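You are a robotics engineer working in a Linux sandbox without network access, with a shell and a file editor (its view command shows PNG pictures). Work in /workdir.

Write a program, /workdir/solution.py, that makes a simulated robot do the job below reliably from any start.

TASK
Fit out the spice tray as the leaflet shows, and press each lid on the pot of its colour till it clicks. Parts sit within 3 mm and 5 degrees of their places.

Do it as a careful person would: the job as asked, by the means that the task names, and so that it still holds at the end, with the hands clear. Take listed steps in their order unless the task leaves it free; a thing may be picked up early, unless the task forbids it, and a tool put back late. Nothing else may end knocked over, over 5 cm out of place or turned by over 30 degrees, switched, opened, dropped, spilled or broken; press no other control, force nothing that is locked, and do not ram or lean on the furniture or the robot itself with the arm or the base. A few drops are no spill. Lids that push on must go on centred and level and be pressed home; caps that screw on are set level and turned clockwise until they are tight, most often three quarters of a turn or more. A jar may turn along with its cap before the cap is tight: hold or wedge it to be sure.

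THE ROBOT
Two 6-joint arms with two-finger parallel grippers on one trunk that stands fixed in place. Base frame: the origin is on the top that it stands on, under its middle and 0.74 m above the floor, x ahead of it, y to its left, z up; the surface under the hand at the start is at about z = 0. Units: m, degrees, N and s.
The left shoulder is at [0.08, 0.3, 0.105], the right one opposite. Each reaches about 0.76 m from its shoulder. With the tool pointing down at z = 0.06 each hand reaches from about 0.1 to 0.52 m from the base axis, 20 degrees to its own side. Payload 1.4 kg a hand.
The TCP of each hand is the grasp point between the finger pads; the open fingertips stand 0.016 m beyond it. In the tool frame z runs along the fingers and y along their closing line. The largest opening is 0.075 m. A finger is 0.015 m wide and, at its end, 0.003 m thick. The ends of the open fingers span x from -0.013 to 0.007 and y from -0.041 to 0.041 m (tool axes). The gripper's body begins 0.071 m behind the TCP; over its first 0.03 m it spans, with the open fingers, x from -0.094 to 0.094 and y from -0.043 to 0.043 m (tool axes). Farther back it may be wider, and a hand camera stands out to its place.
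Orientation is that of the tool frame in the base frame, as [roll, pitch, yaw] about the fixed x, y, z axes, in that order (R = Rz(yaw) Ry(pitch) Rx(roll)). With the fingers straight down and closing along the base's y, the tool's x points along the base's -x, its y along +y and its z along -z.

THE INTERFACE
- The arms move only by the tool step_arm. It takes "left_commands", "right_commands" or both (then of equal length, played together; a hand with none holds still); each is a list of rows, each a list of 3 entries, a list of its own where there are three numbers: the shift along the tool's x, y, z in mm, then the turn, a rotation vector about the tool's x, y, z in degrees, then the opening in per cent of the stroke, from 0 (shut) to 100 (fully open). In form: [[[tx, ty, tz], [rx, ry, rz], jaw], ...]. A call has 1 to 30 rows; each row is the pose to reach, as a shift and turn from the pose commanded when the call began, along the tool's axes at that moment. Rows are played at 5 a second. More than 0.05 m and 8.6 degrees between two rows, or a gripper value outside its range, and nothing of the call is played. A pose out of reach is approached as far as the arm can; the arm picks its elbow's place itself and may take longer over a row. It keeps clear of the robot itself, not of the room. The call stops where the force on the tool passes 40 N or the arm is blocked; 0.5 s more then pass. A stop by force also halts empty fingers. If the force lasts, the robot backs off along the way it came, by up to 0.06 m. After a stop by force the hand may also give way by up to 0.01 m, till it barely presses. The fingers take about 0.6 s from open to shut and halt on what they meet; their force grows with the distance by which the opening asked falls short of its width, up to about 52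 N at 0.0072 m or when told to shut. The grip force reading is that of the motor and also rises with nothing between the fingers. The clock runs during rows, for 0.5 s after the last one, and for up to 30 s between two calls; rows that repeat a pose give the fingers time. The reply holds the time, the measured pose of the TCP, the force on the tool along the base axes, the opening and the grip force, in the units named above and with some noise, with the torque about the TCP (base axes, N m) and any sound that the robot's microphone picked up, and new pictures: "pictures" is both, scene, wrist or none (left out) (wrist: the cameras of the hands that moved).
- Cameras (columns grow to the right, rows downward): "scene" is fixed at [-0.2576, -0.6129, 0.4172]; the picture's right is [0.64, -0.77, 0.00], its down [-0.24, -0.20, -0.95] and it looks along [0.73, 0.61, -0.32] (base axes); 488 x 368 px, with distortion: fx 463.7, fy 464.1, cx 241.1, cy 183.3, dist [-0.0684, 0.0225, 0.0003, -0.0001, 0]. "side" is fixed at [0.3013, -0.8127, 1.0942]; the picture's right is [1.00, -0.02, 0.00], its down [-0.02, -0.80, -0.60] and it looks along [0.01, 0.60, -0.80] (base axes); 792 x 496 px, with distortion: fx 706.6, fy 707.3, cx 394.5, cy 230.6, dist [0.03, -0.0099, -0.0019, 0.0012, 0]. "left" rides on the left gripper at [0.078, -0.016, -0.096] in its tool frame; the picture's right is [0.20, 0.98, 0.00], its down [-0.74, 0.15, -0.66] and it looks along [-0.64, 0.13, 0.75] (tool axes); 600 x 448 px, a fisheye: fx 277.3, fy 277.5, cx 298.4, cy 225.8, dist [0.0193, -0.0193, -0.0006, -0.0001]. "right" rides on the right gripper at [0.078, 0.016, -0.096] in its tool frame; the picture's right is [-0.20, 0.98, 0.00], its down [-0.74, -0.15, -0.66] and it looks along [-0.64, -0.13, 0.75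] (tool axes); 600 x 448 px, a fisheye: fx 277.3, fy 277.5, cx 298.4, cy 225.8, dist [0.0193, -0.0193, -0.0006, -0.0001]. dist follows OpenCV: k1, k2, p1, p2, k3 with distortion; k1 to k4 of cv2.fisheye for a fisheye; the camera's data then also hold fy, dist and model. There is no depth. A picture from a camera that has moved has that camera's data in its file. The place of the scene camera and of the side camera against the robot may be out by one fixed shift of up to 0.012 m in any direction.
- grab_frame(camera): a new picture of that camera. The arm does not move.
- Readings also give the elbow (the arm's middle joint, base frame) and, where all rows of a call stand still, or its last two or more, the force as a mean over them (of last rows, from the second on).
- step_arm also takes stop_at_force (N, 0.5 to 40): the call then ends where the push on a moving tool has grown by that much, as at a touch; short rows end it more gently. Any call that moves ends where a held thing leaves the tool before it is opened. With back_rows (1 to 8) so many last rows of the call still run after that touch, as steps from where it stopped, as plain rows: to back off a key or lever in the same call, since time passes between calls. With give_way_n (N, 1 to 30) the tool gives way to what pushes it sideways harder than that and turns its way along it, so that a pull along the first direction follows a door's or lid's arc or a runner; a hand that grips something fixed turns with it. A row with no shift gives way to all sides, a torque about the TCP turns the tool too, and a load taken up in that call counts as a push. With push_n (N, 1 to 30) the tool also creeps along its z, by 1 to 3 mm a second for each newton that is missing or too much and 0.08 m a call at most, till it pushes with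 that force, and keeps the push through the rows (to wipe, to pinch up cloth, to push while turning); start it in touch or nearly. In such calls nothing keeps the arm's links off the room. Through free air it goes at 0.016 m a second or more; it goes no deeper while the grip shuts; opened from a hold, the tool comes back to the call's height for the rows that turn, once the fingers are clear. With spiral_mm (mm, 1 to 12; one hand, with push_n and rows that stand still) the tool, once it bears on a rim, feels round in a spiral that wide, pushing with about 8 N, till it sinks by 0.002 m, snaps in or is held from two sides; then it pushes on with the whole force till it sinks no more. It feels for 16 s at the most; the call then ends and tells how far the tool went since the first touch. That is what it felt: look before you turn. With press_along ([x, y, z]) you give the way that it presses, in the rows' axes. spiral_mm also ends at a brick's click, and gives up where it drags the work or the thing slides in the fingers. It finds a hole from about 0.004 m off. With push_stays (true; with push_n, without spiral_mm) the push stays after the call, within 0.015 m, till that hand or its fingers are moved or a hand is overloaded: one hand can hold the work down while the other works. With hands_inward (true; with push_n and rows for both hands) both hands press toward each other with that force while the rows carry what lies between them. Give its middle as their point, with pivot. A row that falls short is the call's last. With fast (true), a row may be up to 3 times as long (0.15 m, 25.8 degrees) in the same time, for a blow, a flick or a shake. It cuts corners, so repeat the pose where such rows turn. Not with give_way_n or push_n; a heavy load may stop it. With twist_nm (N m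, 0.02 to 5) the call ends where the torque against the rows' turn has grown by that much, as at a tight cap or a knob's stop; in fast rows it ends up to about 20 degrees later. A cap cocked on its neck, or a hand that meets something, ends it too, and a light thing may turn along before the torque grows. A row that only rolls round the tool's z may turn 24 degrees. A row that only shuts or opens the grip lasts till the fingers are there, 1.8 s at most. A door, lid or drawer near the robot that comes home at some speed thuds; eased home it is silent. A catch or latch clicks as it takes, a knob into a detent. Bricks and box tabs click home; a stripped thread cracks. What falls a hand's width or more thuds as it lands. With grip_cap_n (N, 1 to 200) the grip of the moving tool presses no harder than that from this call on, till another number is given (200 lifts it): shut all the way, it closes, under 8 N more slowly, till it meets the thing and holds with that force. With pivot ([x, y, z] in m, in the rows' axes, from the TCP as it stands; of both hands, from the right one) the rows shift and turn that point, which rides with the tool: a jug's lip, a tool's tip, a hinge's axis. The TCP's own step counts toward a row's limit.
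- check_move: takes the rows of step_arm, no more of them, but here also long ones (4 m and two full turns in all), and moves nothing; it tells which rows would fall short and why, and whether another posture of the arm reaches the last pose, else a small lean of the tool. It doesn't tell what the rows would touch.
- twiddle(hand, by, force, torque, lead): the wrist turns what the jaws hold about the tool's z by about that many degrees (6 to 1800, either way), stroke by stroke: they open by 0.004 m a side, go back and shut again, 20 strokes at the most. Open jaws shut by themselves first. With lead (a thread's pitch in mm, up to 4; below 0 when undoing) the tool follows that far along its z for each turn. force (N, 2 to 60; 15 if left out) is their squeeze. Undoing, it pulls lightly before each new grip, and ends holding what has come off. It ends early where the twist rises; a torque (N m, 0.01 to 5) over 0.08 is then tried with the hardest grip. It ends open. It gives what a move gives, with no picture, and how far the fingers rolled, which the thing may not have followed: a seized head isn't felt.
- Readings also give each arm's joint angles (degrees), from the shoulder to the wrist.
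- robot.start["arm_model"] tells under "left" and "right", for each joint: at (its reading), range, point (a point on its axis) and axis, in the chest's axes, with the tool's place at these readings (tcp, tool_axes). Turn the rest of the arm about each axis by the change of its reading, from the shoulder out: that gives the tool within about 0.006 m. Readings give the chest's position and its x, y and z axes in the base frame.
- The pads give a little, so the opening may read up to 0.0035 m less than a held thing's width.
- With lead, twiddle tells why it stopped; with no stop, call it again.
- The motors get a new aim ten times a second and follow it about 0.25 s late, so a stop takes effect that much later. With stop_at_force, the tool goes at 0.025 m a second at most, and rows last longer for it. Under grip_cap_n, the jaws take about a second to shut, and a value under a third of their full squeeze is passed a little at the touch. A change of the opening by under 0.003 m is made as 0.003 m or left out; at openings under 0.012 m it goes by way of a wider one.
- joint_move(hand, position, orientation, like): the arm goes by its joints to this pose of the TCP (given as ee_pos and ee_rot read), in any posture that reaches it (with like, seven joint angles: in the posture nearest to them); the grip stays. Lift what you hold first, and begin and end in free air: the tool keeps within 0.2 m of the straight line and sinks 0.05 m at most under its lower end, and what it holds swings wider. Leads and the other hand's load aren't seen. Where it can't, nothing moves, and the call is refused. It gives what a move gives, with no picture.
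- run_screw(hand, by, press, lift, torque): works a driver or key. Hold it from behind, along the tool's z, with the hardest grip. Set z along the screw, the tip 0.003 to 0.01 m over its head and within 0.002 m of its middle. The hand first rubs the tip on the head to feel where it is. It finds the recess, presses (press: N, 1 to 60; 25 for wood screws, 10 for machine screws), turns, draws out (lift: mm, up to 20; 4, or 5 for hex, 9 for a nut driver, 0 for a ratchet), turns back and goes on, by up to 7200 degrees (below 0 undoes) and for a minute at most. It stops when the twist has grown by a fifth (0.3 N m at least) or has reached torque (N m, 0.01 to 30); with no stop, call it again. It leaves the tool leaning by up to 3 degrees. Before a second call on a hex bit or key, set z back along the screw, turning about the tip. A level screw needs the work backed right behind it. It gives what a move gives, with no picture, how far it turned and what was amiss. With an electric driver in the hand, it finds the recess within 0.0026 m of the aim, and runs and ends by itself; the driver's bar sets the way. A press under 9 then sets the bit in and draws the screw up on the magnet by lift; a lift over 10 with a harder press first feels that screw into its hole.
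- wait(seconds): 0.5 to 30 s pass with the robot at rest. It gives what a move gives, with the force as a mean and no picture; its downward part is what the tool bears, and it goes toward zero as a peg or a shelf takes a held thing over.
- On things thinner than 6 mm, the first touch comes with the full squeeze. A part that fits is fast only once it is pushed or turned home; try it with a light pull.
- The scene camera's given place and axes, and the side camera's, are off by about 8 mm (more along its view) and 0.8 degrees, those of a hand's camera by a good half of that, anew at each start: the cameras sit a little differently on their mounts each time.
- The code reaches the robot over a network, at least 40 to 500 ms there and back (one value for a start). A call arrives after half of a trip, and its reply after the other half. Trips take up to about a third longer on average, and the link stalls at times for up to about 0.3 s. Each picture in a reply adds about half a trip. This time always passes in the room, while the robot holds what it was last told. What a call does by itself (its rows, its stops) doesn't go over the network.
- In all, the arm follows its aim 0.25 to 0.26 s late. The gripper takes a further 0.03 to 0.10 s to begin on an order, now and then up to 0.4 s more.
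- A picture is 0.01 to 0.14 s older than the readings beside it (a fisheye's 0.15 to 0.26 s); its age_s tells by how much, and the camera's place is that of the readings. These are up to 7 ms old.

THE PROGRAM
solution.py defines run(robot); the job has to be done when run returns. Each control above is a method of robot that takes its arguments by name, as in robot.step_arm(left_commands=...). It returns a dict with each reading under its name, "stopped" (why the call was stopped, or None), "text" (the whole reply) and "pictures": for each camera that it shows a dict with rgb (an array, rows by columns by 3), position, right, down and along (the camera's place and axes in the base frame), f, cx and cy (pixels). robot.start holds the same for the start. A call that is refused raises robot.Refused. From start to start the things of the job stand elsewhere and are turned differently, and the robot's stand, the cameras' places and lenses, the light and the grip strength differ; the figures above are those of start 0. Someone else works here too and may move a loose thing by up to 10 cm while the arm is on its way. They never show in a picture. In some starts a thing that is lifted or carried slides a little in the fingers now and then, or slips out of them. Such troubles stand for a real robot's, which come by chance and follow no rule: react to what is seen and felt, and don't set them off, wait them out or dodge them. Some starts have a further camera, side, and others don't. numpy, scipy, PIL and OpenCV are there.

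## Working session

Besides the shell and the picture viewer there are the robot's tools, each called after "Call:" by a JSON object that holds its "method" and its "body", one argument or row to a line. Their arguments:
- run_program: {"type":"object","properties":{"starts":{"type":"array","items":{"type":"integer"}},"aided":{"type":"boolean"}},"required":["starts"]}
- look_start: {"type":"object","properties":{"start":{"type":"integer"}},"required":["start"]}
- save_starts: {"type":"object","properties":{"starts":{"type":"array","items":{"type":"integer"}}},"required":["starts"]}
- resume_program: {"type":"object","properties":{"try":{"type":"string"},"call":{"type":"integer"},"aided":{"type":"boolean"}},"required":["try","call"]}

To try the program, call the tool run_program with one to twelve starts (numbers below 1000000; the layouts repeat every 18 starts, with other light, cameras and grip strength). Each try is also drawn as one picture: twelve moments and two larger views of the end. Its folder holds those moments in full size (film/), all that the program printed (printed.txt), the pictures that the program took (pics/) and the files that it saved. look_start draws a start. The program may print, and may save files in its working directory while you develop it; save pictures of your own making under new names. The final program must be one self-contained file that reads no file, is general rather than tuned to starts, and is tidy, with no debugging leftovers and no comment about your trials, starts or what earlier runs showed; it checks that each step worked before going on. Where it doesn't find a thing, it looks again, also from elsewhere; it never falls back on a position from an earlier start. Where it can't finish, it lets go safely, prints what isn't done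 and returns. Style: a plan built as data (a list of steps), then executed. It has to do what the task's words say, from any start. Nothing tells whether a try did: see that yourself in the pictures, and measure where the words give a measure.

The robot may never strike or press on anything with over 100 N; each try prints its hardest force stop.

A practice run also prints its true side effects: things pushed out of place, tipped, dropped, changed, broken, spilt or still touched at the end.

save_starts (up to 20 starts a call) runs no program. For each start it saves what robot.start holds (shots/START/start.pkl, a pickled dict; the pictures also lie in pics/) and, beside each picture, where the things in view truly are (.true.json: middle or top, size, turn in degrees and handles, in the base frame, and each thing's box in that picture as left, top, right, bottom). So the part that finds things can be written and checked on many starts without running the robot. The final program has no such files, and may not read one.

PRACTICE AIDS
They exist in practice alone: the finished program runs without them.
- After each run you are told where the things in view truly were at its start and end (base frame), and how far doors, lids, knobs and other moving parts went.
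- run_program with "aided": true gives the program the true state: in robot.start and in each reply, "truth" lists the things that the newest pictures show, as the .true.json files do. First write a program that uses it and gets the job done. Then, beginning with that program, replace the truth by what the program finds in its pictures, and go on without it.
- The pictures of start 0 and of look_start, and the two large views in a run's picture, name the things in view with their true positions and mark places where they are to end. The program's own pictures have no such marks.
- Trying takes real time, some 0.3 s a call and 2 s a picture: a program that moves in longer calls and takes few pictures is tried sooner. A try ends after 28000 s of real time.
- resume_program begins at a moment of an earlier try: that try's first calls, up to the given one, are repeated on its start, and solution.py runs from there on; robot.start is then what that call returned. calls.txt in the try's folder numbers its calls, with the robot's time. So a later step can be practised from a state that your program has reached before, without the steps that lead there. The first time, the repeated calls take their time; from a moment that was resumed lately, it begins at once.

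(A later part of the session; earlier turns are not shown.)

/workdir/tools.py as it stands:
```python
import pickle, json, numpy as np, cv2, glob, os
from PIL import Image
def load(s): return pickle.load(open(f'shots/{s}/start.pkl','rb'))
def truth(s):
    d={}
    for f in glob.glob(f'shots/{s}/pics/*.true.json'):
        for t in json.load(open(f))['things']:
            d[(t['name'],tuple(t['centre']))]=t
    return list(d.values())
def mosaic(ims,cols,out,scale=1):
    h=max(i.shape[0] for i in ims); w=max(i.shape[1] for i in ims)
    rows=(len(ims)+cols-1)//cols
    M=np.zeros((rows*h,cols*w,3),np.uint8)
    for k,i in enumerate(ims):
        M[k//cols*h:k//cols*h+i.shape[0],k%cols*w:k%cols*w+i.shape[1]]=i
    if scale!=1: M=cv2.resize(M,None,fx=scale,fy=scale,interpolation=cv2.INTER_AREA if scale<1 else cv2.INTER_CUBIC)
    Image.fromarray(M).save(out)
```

View /tmp/a.png

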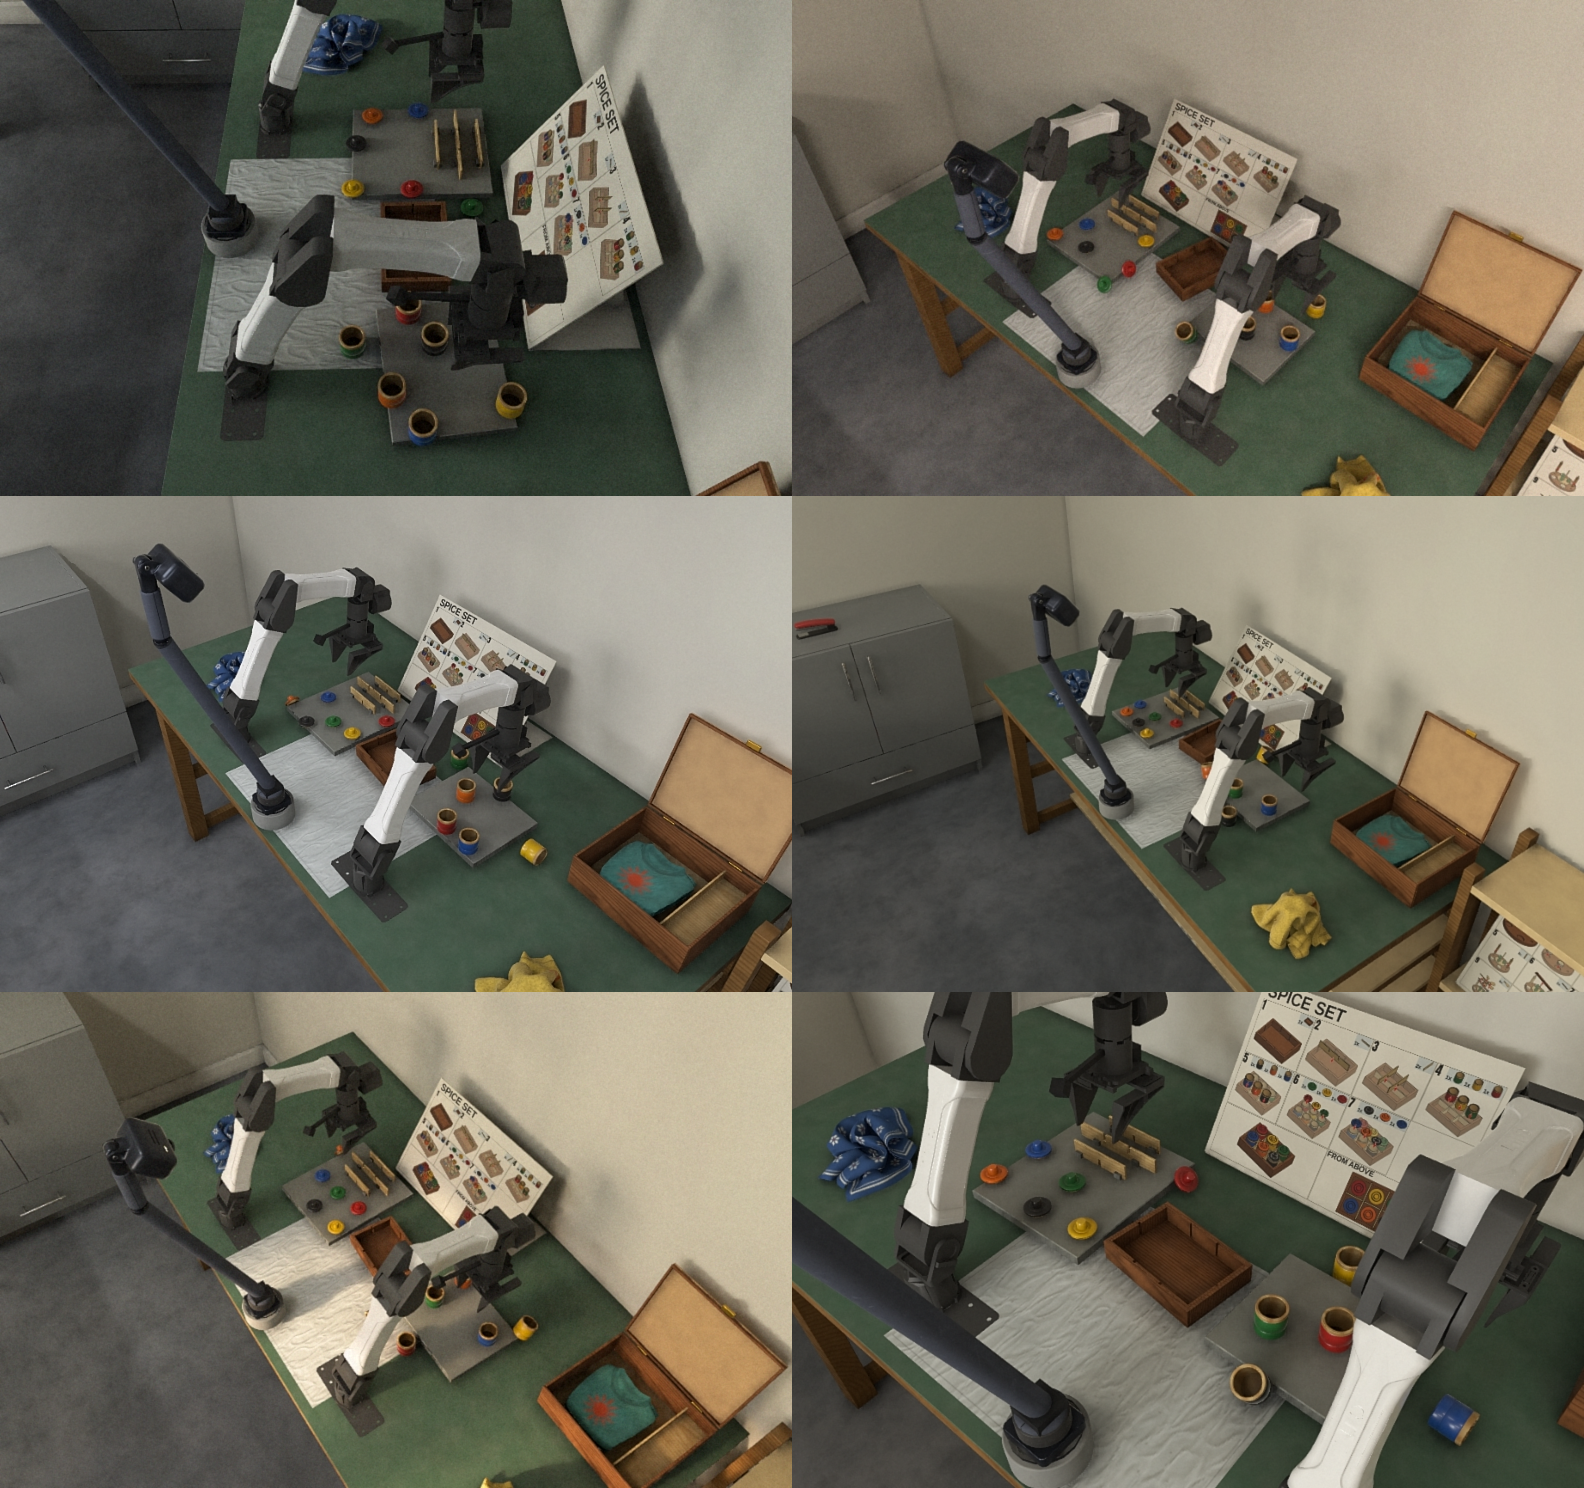

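```bash
cd /workdir; python3 -c "
from tools import *
for s in range(18):
    print('---',s)
    T=sorted(truth(s),key=lambda t:t['name'].split()[::-1])
    print('  '+' | '.join(f\"{t['name'].split()[0][:3]}{t['name'].split()[-1][0].upper()} {int(t['centre'][0]*1000)},{int(t['centre'][1]*1000)},{int(t['centre'][2]*1000)}\"+(f\" y{t['yaw']:.0f}\" if t['tilt'] or 'div' in t['name'] or 'tray' in t['name'] else '')+(f\" T{t['tilt']}\" if t['tilt'] else '') for t in T))
    for t in T:
        e={k:v for k,v in t.items() if k not in ('name','centre','size','yaw','foot_top_z','box','tilt')}
        if e: print('     ',t['name'],e)
mosaic([load(s)['pictures']['side']['rgb'] for s in range(6,12)],2,'/tmp/a.png')
mosaic([load(s)['pictures']['side']['rgb'] for s in range(12,18)],2,'/tmp/b.png')
"
```

```text
--- 0
  lonD 446,205,32 y-90 | shoD 403,205,32 y-90 | shoD 489,205,32 y-90 | blaL 236,217,30 | bluL 369,311,30 | greL 465,56,12 | oraL 270,297,30 | redL 348,91,30 | yelL 231,95,30 | blaP 373,-248,39 | bluP 347,-399,39 | greP 235,-241,21 | oraP 300,-338,39 | redP 332,-187,39 | yelP 489,-358,39 | spiT 348,-40,18 y-90
--- 1
  lonD 446,255,32 y-90 | shoD 403,255,32 y-90 | shoD 489,255,32 y-90 | blaL 274,266,30 | bluL 338,331,30 | greL 214,137,20 y-73 T46 | oraL 253,367,30 | redL 295,124,21 y5 T58 | yelL 398,161,30 | blaP 329,-233,39 | bluP 371,-329,39 | greP 230,-130,28 y162 T30 | oraP 427,-217,39 | redP 227,-216,28 y-65 T29 | yelP 511,-314,21 | spiT 419,-5,18 y-15
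--- 2
  lonD 446,205,32 y-90 | shoD 403,205,32 y-90 | shoD 489,205,32 y-90 | blaL 231,225,30 | bluL 338,281,30 | greL 289,182,30 | oraL 251,337,21 y-36 T55 | redL 405,96,30 | yelL 302,110,30 | blaP 462,-291,39 | bluP 288,-364,39 | greP 468,-131,21 | oraP 389,-242,39 | redP 288,-290,39 | yelP 393,-463,22 y-175 T90 | spiT 332,-39,18 y-95
--- 3
  lonD 446,305,32 y-90 | shoD 403,305,32 y-90 | shoD 489,305,32 y-90 | blaL 262,305,30 | bluL 324,394,30 | greL 325,303,30 | oraL 262,381,30 | redL 362,229,30 | yelL 251,235,30 | blaP 230,-229,21 | bluP 340,-272,39 | greP 307,-160,39 | oraP 302,-38,28 y104 T28 | redP 231,-154,21 | yelP 493,-74,28 y-7 T29 | spiT 405,84,18 y7
--- 4
  lonD 444,210,32 y-88 | shoD 401,208,32 y-88 | shoD 487,212,32 y-88 | blaL 260,202,30 | bluL 333,281,30 | greL 336,206,30 | oraL 428,341,21 y-104 T56 | redL 356,128,30 | yelL 272,109,30 | blaP 217,-173,22 y88 T90 | bluP 404,-370,39 | greP 360,-216,39 | oraP 454,-212,39 | redP 235,-275,21 | yelP 494,-403,29 y-156 T31 | spiT 343,-35,18 y-94
--- 5
  lonD 446,305,32 y-90 | shoD 403,305,32 y-90 | shoD 489,305,32 y-90 | blaL 262,305,30 | bluL 362,411,30 | greL 338,305,30 | oraL 272,420,30 | redL 467,169,19 y150 T41 | yelL 272,216,30 | blaP 205,-144,28 y91 T29 | bluP 319,-354,22 y176 T90 | greP 300,-108,39 | oraP 424,-216,39 | redP 336,-185,39 | yelP 459,-137,21 | spiT 315,66,18 y-98
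--- 6
  lonD 446,205,32 y-90 | shoD 403,205,32 y-90 | shoD 489,205,32 y-90 | blaL 236,226,30 | bluL 357,323,30 | greL 471,70,20 y115 T43 | oraL 261,336,22 y-3 T61 | redL 334,182,30 | yelL 266,88,30 | blaP 369,-280,39 | bluP 403,-457,22 y2 T90 | greP 228,-244,21 | oraP 327,-183,39 | redP 443,-209,39 | yelP 492,-287,28 y104 T30 | spiT 295,-42,18 y170
--- 7
  lonD 446,305,32 y-90 | shoD 403,305,32 y-90 | shoD 489,305,32 y-90 | blaL 253,277,30 | bluL 310,436,21 y-155 T58 | greL 322,320,30 | oraL 216,389,21 y-106 T56 | redL 469,170,19 y39 T43 | yelL 250,208,30 | blaP 421,-128,39 | bluP 286,-298,39 | greP 455,-41,28 y-27 T30 | oraP 301,-204,39 | redP 241,-120,28 y-146 T28 | yelP 419,-286,39 | spiT 330,62,18 y-101
--- 8
  lonD 446,205,32 y-90 | shoD 403,205,32 y-90 | shoD 489,205,32 y-90 | blaL 216,190,21 y-105 T57 | bluL 338,281,30 | greL 296,221,30 | oraL 262,281,30 | redL 316,102,30 | yelL 217,124,21 y84 T58 | blaP 445,-319,39 | bluP 256,-362,39 | greP 223,-159,22 y81 T90 | oraP 476,-193,39 | redP 369,-306,39 | yelP 342,-383,39 | spiT 357,-16,18 y-6
--- 9
  lonD 446,305,32 y-90 | shoD 403,305,32 y-90 | shoD 489,305,32 y-90 | blaL 217,231,22 y-106 T61 | bluL 382,405,30 | greL 349,245,30 | oraL 284,412,30 | redL 341,160,12 | yelL 412,165,16 y86 T20 | blaP 433,-207,39 | bluP 310,-289,39 | greP 231,-76,21 | oraP 295,-93,39 | redP 302,-199,39 | yelP 504,-278,21 | spiT 373,44,18 y-176
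--- 10
  lonD 446,205,32 y-90 | shoD 403,205,32 y-90 | shoD 489,205,32 y-90 | blaL 230,198,30 | bluL 302,283,30 | greL 338,205,30 | oraL 218,331,21 y-104 T54 | redL 379,103,30 | yelL 290,106,30 | blaP 234,-268,21 | bluP 345,-390,39 | greP 407,-301,39 | oraP 231,-169,21 | redP 413,-235,39 | yelP 507,-384,21 | spiT 280,-41,18 y3
--- 11
  lonD 446,205,32 y-90 | shoD 403,205,32 y-90 | shoD 489,205,32 y-90 | blaL 257,213,30 | bluL 349,337,21 y30 T56 | greL 338,205,30 | oraL 262,281,30 | redL 356,95,30 | yelL 290,136,30 | blaP 295,-339,39 | bluP 491,-217,21 | greP 300,-258,39 | oraP 466,-331,39 | redP 468,-142,21 | yelP 227,-197,21 | spiT 354,-43,18 y-87
--- 12
  lonD 396,205,32 y-90 | shoD 353,205,32 y-90 | shoD 439,205,32 y-90 | blaL 212,205,30 | bluL 293,337,21 y-72 T56 | greL 288,205,30 | oraL 369,338,20 y128 T49 | redL 283,90,30 | yelL 167,141,22 y35 T60 | blaP 396,-289,39 | bluP 252,-403,39 | greP 322,-176,39 | oraP 182,-233,21 | redP 409,-348,39 | yelP 442,-194,21 | spiT 273,-36,18 y-1
--- 13
  lonD 396,255,32 y-90 | shoD 353,255,32 y-90 | shoD 439,255,32 y-90 | blaL 182,238,30 | bluL 316,359,30 | greL 441,123,21 y134 T58 | oraL 386,386,22 y-171 T58 | redL 339,148,30 | yelL 291,261,30 | blaP 400,-245,39 | bluP 482,-331,22 y-94 T90 | greP 165,-200,22 y-85 T90 | oraP 283,-203,39 | redP 202,-274,29 y100 T33 | yelP 371,-409,22 y180 T90 | spiT 313,-3,18 y-87
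--- 14
  lonD 446,155,32 y-90 | shoD 403,155,32 y-90 | shoD 489,155,32 y-90 | blaL 262,155,30 | bluL 380,264,30 | greL 338,155,30 | oraL 216,262,21 y136 T52 | redL 316,49,30 | yelL 240,50,30 | blaP 174,-320,22 y-74 T90 | bluP 457,-290,21 | greP 268,-240,39 | oraP 355,-223,39 | redP 290,-388,39 | yelP 360,-509,22 y-179 T90 | spiT 348,-90,18 y-90
--- 15
  lonD 446,205,32 y-90 | shoD 403,205,32 y-90 | shoD 489,205,32 y-90 | blaL 213,192,20 y-148 T43 | bluL 243,298,30 | greL 338,205,30 | oraL 403,306,30 | redL 252,95,30 | yelL 482,47,12 | blaP 399,-235,39 | bluP 514,-343,21 | greP 172,-343,22 y91 T90 | oraP 310,-291,39 | redP 244,-257,39 | yelP 452,-159,21 | spiT 331,-37,18 y-89
--- 16
  lonD 446,155,32 y-90 | shoD 403,155,32 y-90 | shoD 489,155,32 y-90 | blaL 262,155,30 | bluL 338,231,30 | greL 328,15,16 y-28 T20 | oraL 263,268,30 | redL 488,53,30 | yelL 262,79,30 | blaP 385,-338,39 | bluP 355,-438,39 | greP 456,-349,39 | oraP 421,-256,39 | redP 230,-344,21 | yelP 461,-435,39 | spiT 369,-115,18 y12
--- 17
  lonD 446,305,32 y-90 | shoD 403,305,32 y-90 | shoD 489,305,32 y-90 | blaL 241,278,30 | bluL 328,436,22 y74 T59 | greL 338,305,30 | oraL 249,403,30 | redL 319,189,30 | yelL 216,187,21 y139 T54 | blaP 270,-180,28 y-179 T30 | bluP 382,-253,39 | greP 356,-77,39 | oraP 484,-3,22 y3 T90 | redP 413,-176,39 | yelP 550,-165,22 y-84 T90 | spiT 348,60,18 y-90
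```

View /tmp/a.png

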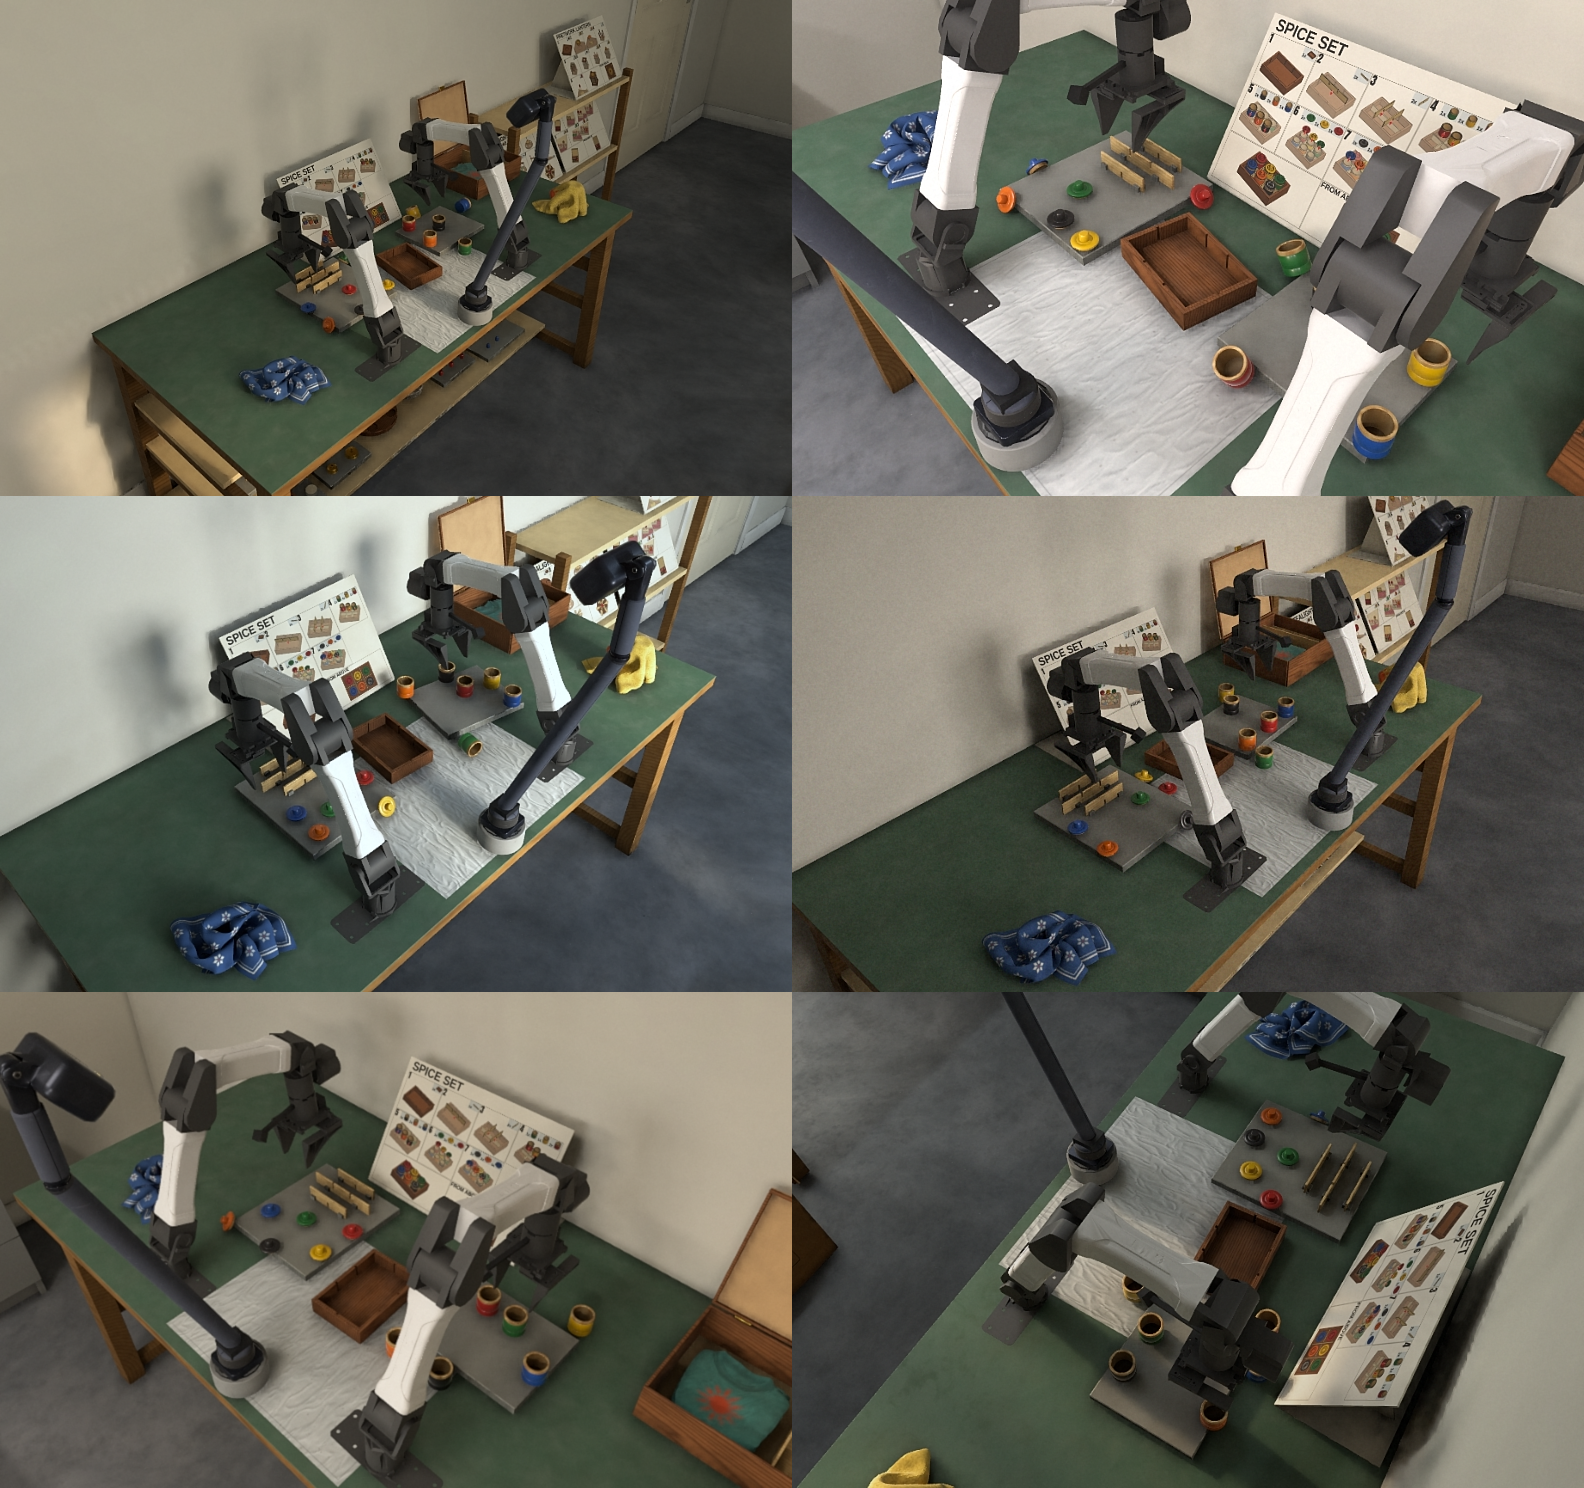

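View /tmp/b.png

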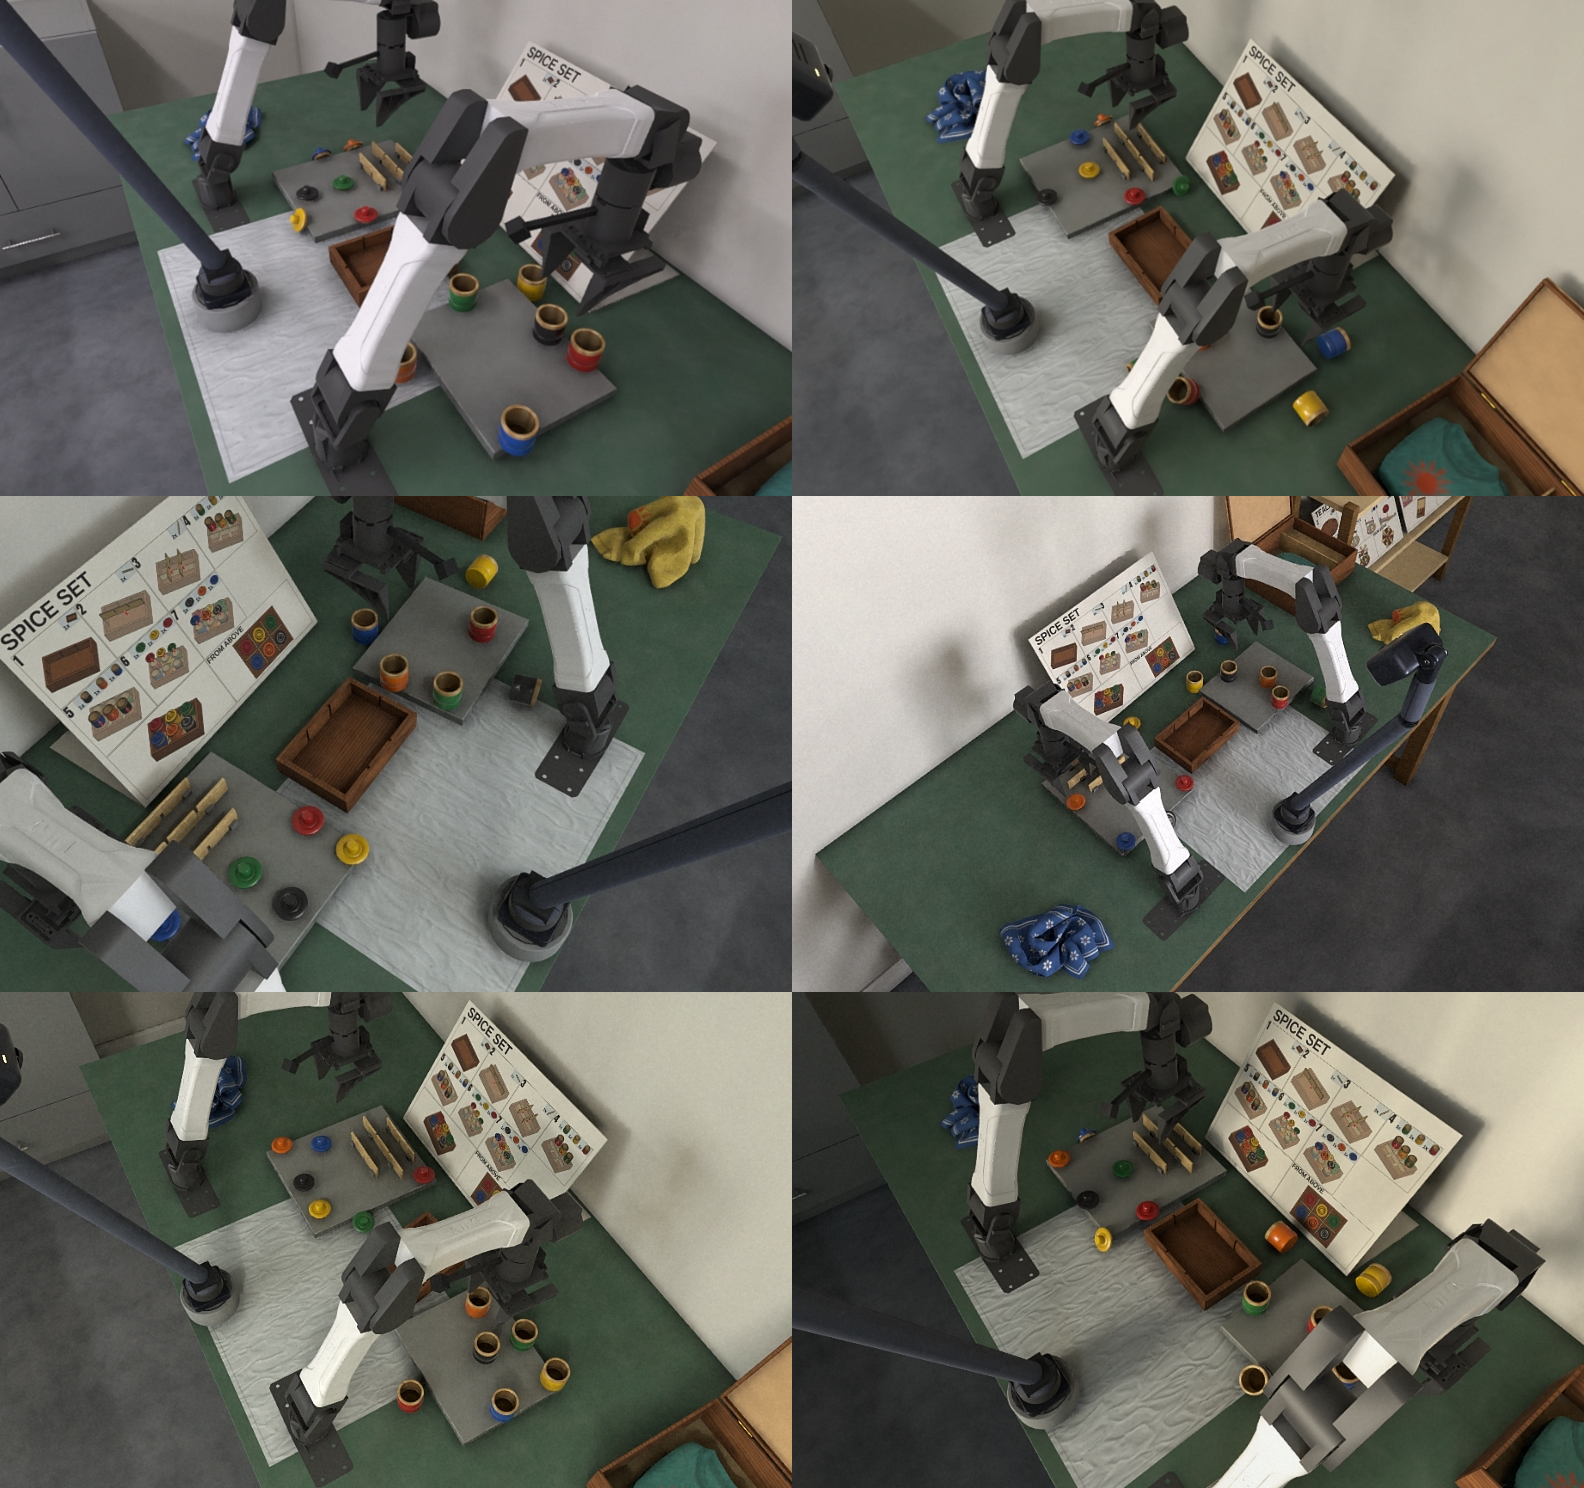

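```bash
cd /workdir; python3 -c "
from tools import *
ims=[]
for s,(x0,y0,x1,y1) in [(14,(0,0,330,310)),(5,(400,0,730,250)),(17,(400,0,730,290)),(0,(480,50,700,360))]:
    im=load(s)['pictures']['side']['rgb'][y0:y1,x0:x1]
    ims.append(cv2.resize(im,None,fx=2.4,fy=2.4,interpolation=cv2.INTER_CUBIC))
mosaic(ims,2,'/tmp/a.png')
"
```

```text
(no output)
```

View /tmp/a.png

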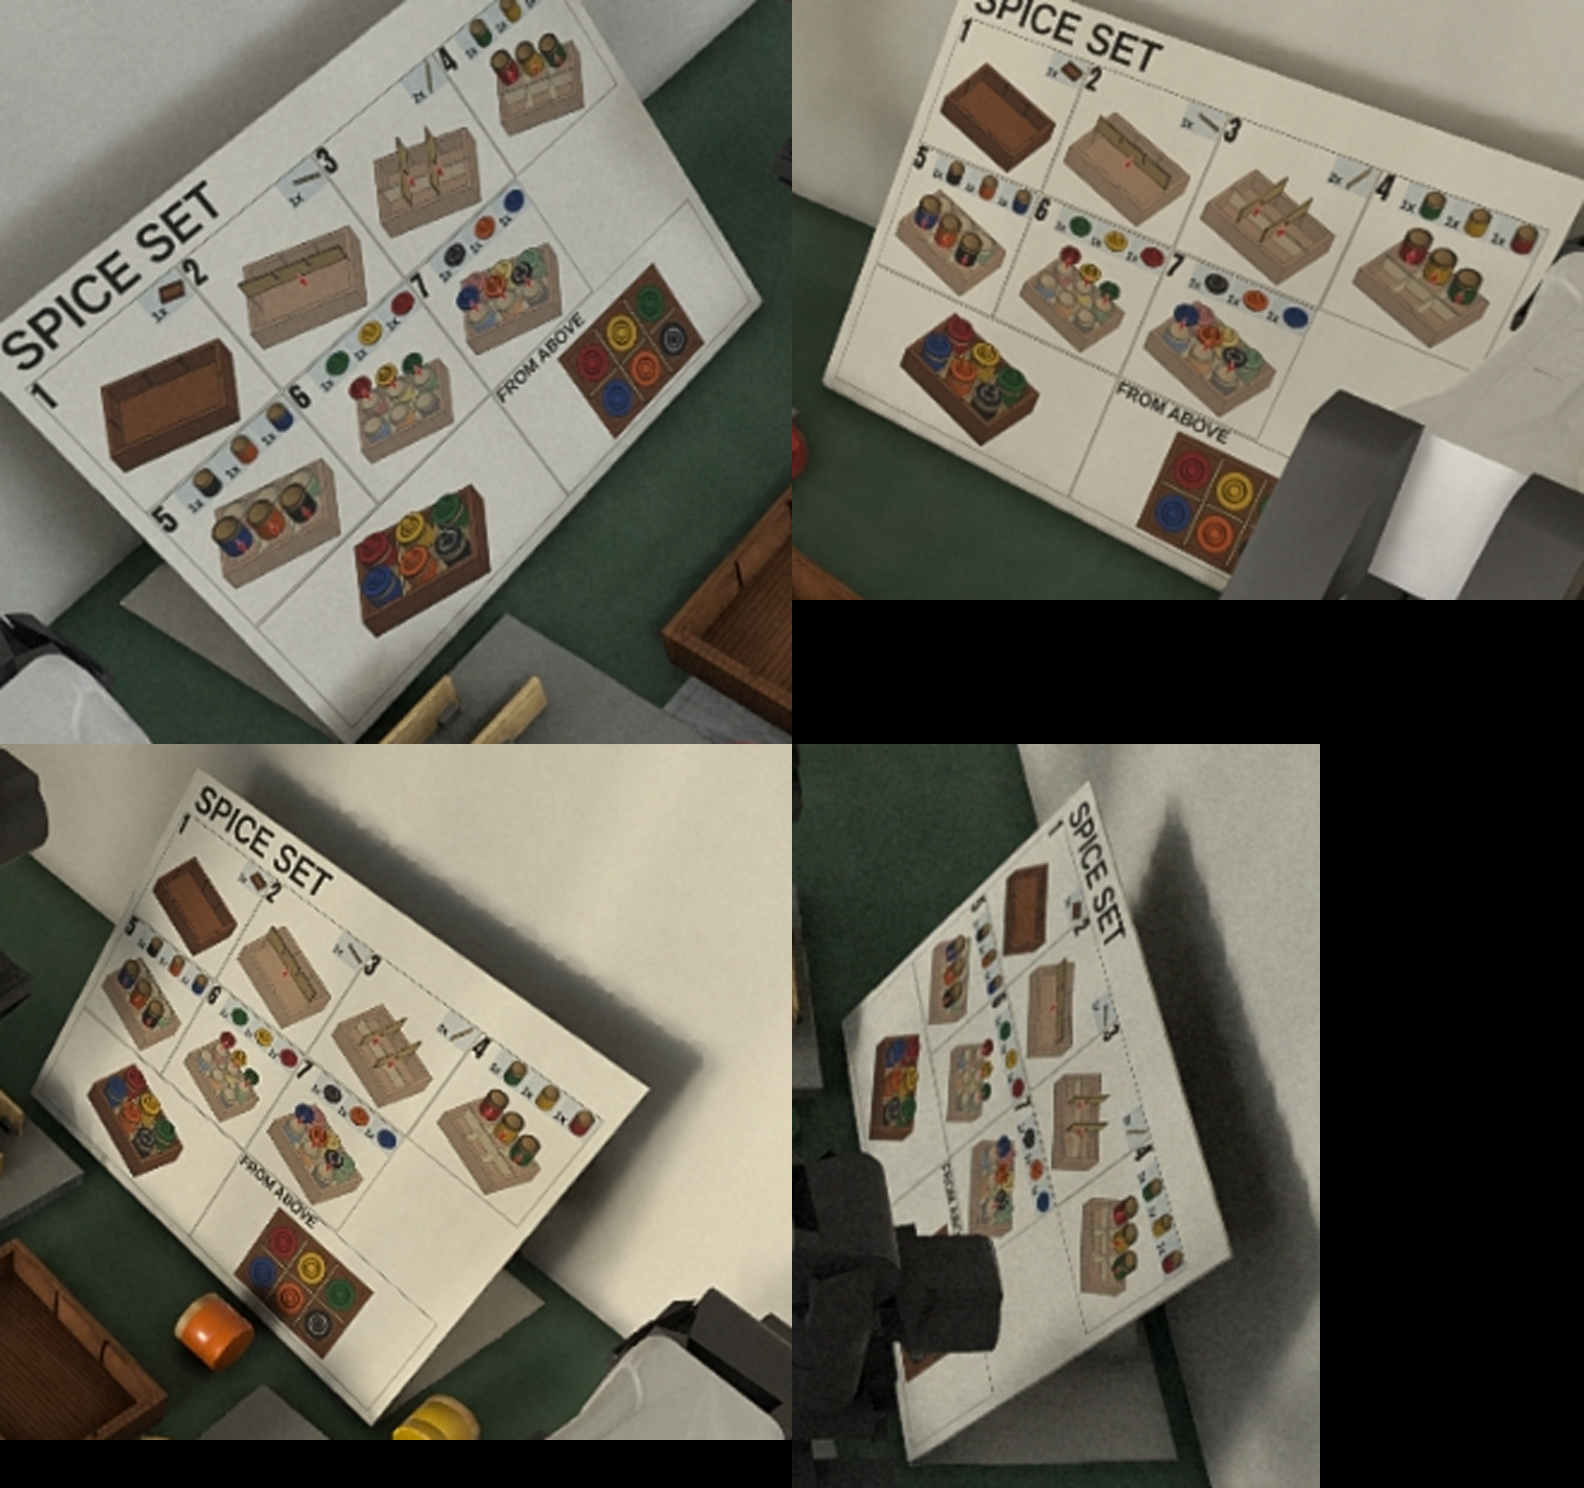

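Call:
{"method": "look_start", "body": {
  "start": 13
}}

```text
clock: 0.0
left_ee_pos: [0.3977, 0.2974, 0.1117]
left_ee_rot: [-179.8, -1.2, -179.9]
left_contact_force: [0.2, 0.1, -0.5]
left_ft_torque: [0.02, -0.02, 0.0]
left_gripper_width: 0.075
left_grip_force: 0.0
left_joint angles: [0.4, 25.7, 0.0, 76.2, 79.3, 89.8, 0.4]
left_elbow: [0.1949, 0.2989, 0.343]
right_ee_pos: [0.3983, -0.2972, 0.1196]
right_ee_rot: [179.8, -1.5, 179.7]
right_contact_force: [0.1, 0.0, -0.7]
right_ft_torque: [-0.02, -0.03, 0.0]
right_gripper_width: 0.075
right_grip_force: 0.0
right_joint angles: [0.3, 26.3, 0.0, 73.7, 81.6, 89.8, 0.6]
right_elbow: [0.197, -0.2991, 0.342]
chest position: [-0.0, 0.0, 0.1049]
chest axes: [[1.0, 0.0, 0.0], [0.0, 1.0, 0.0], [0.0, 0.0, 1.0]]
pictures: runs/002_start13/pics/000_scene.png, runs/002_start13/pics/000_right.png, runs/002_start13/pics/000_left.png, runs/002_start13/pics/000_side.png
```

```bash
cd /workdir; mkdir -p dev; cat > solution.py <<'EOF'
import numpy as np, pickle, os, time, sys
from scipy.spatial.transform import Rotation as Rot
LOG=[]
def RR(rot): return Rot.from_euler('xyz',rot,degrees=True).as_matrix()
def down(yaw=0,pitch=0,roll=0):
    return (Rot.from_euler('z',yaw,degrees=True)*Rot.from_euler('y',pitch,degrees=True)*Rot.from_euler('x',roll,degrees=True)).as_matrix()@np.diag([-1.,1,-1])
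def run(robot):
    print(os.getcwd(), [a for a in dir(robot) if not a.startswith('_')])
    st={'r':robot.start}
    def log(tag,r):
        st['r']=r; LOG.append((tag,r))
    def go(h,p,R,jaw=100,pics='wrist',tag=''):
        r=st['r']; p0=np.array(r[h+'_ee_pos']); R0=RR(r[h+'_ee_rot'])
        d=R0.T@(np.array(p)-p0)*1000; w=Rot.from_matrix(R0.T@R).as_rotvec(degrees=True)
        n=int(max(1,np.ceil(np.linalg.norm(d)/25),np.ceil(np.linalg.norm(w)/7)))
        rows=[[list(d*k/n),list(w*k/n),jaw] for k in range(1,n+1)]
        rows+= [rows[-1]]*2
        t=time.time()
        kw={h+'_commands':rows}
        if pics: kw['pictures']=pics
        r=robot.step_arm(**kw); log(tag,r)
        print(h,tag,'want',np.round(p,4),'got',r[h+'_ee_pos'],r[h+'_ee_rot'],r[h+'_contact_force'],r['stopped'],r['clock'],round(time.time()-t,2))
        return r
    log('start',robot.start)
    r=go('left',[0.36,0.22,0.2],down(0,20),tag='high'); print(r['text']); print(r.keys())
    go('left',[0.446,0.205,0.11],down(0),tag='div')
    go('left',[0.446,0.205,0.09],down(-90),tag='div90')
    go('left',[0.42,0.205,0.07],down(-90),jaw=20,tag='div90')
    go('left',[0.40,0.205,0.08],down(0,-25),jaw=100,tag='divside')
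    go('left',[0.27,0.297,0.062],down(0),jaw=50,tag='lid')
    go('left',[0.27,0.297,0.09],down(0),jaw=0,tag='shut')
    go('left',[0.348,-0.04,0.12],down(-45),tag='tray')
    go('left',[0.348,-0.04,0.07],down(-45),tag='tray')
    go('left',[0.348,-0.04,0.07],down(0),tag='tray')
    go('left',[0.348,-0.04,0.07],down(-90),tag='tray')
    go('left',[0.348,-0.04,0.12],down(-90),tag='tray',pics=None)
    go('left',[0.36,0.25,0.15],down(0),tag='back',pics=None)
    go('right',[0.36,-0.27,0.2],down(0,20),tag='high')
    go('right',[0.30,-0.338,0.09],down(0),tag='pot')
    go('right',[0.30,-0.338,0.13],down(0),tag='pot',pics=None)
    go('right',[0.348,-0.04,0.13],down(45),tag='tray')
    go('right',[0.348,-0.04,0.07],down(0),tag='tray')
    r=robot.check_move(right_commands=[[[0,0,-100],[0,0,0],100],[[-400,0,-100],[0,0,0],100]]); print(r)
    pickle.dump(LOG,open('log.pkl','wb'))
EOF
```

```text
(no output)
```

Call:
{"method": "run_program", "body": {
  "starts": [0],
  "aided": true
}}

```text
start 0: the program ran to its end; ended at 39 s after 19 calls; force stops 0; side effects: none; picture: runs/003_start0/film.png
truly, at the start (base frame, m): spice tray middle [0.348, -0.04, 0.018], turned -90.0 degrees; long divider middle [0.446, 0.205, 0.032], turned -90.0 degrees; short divider middle [0.403, 0.205, 0.032], turned -90.0 degrees; short divider middle [0.489, 0.205, 0.032], turned -90.0 degrees; red spice pot middle [0.332, -0.187, 0.039], turned 176.0 degrees; yellow spice pot middle [0.489, -0.358, 0.039], turned 177.0 degrees; green spice pot middle [0.235, -0.241, 0.021], turned 114.0 degrees; blue spice pot middle [0.347, -0.399, 0.039], turned 8.0 degrees; orange spice pot middle [0.3, -0.338, 0.039], turned 162.0 degrees; black spice pot middle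 [0.373, -0.248, 0.039], turned -83.0 degrees; red pot lid middle [0.348, 0.091, 0.03], turned 81.0 degrees; yellow pot lid middle [0.231, 0.095, 0.03], turned 169.0 degrees; green pot lid middle [0.465, 0.056, 0.012], turned -142.0 degrees; blue pot lid middle [0.369, 0.311, 0.03], turned -132.0 degrees; orange pot lid middle [0.27, 0.297, 0.03], turned -104.0 degrees; black pot lid middle [0.236, 0.217, 0.03], turned 63.0 degrees
truly, at the end (base frame, m): spice tray middle [0.348, -0.04, 0.018], turned -90.0 degrees; long divider middle [0.446, 0.205, 0.032], turned -90.0 degrees; short divider middle [0.403, 0.205, 0.032], turned -90.0 degrees; short divider middle [0.489, 0.205, 0.032], turned -90.0 degrees; red spice pot middle [0.332, -0.187, 0.039], turned 176.0 degrees; yellow spice pot middle [0.489, -0.358, 0.039], turned 177.0 degrees; green spice pot middle [0.235, -0.241, 0.021], turned 114.0 degrees; blue spice pot middle [0.347, -0.399, 0.039], turned 8.0 degrees; orange spice pot middle [0.3, -0.338, 0.039], turned 162.0 degrees; black spice pot middle [0.373, -0.248, 0.039], turned -83.0 degrees; red pot lid middle [0.348, 0.091, 0.03], turned 81.0 degrees; yellow pot lid middle [0.231, 0.095, 0.03], turned 169.0 degrees; green pot lid middle [0.465, 0.056, 0.012], turned -142.0 degrees; blue pot lid middle [0.369, 0.311, 0.03], turned -132.0 degrees; orange pot lid middle [0.27, 0.297, 0.03], turned -104.0 degrees; black pot lid middle [0.236, 0.217, 0.03], turned 63.0 degrees
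row 1, 2 (row 1: joint 4 at its end (1 is at the shoulder); short by 0.04 m and 0.0 degrees; no clear posture reaches the last pose from here)', 'truth': [{'name': 'spice tray', 'centre': [0.348, -0.04, 0.018], 'size': [0.182, 0.126, 0.036], 'yaw': -90.0, 'tilt': 0, 'foot_top_z': [0.0, 0.036]}, {'name': 'long divider', 'centre': [0.446, 0.205, 0.032], 'size': [0.171, 0.004, 0.028], 'yaw': -90.0, 'tilt': 0, 'foot_top_z': [0.018, 0.046]}, {'name': 'short divider', 'centre': [0.403, 0.205, 0.032], 'size': [0.115, 0.004, 0.028], 'yaw': -90.0, 'tilt': 0, 'foot_top_z': [0.018, 0.046]}, {'name': 'short divider', 'centre': [0.489, 0.205, 0.032], 'size': [0.115, 0.004, 0.028], 'yaw': -90.0, 'tilt': 0, 'foot_top_z': [0.018, 0.046]}, {'name': 'red spice pot', 'centre': [0.332, -0.187, 0.039], 'size': [0.044, 0.044, 0.042], 'yaw': 176.0, 'tilt': 0, 'foot_top_z': [0.018, 0.06]}, {'name': 'yellow spice pot', 'centre': [0.489, -0.358, 0.039], 'size': [0.044, 0.044, 0.042], 'yaw': 177.0, 'tilt': 0, 'foot_top_z': [0.018, 0.06]}, {'name': 'green spice pot', 'centre': [0.235, -0.241, 0.021], 'size': [0.044, 0.044, 0.042], 'yaw': 114.0, 'tilt': 0, 'foot_top_z': [0.0, 0.042]}, {'name': 'blue spice pot', 'centre': [0.347, -0.399, 0.039], 'size': [0.044, 0.044, 0.042], 'yaw': 8.0, 'tilt': 0, 'foot_top_z': [0.018, 0.06]}, {'name': 'orange spice pot', 'centre': [0.3, -0.338, 0.039], 'size': [0.044, 0.044, 0.042], 'yaw': 162.0, 'tilt': 0, 'foot_top_z': [0.018, 0.06]}, {'name': 'black spice pot', 'centre': [0.373, -0.248, 0.039], 'size': [0.044, 0.044, 0.042], 'yaw': -83.0, 'tilt': 0, 'foot_top_z': [0.018, 0.06]}, {'name': 'red pot lid', 'centre': [0.348, 0.091, 0.03], 'size': [0.044, 0.044, 0.023], 'yaw': 81.0, 'tilt': 0, 'foot_top_z': [0.018, 0.041]}, {'name': 'yellow pot lid', 'centre': [0.231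, 0.095, 0.03], 'size': [0.044, 0.044, 0.023], 'yaw': 169.0, 'tilt': 0, 'foot_top_z': [0.018, 0.041]}, {'name': 'green pot lid', 'centre': [0.465, 0.056, 0.012], 'size': [0.044, 0.044, 0.023], 'yaw': -142.0, 'tilt': 0, 'foot_top_z': [0.0, 0.023]}, {'name': 'blue pot lid', 'centre': [0.369, 0.311, 0.03], 'size': [0.044, 0.044, 0.023], 'yaw': -132.0, 'tilt': 0, 'foot_top_z': [0.018, 0.041]}, {'name': 'orange pot lid', 'centre': [0.27, 0.297, 0.03], 'size': [0.044, 0.044, 0.023], 'yaw': -104.0, 'tilt': 0, 'foot_top_z': [0.018, 0.041]}, {'name': 'black pot lid', 'centre': [0.236, 0.217, 0.03], 'size': [0.044, 0.044, 0.023], 'yaw': 63.0, 'tilt': 0, 'foot_top_z': [0.018, 0.041]}], 'pictures': {}}
```

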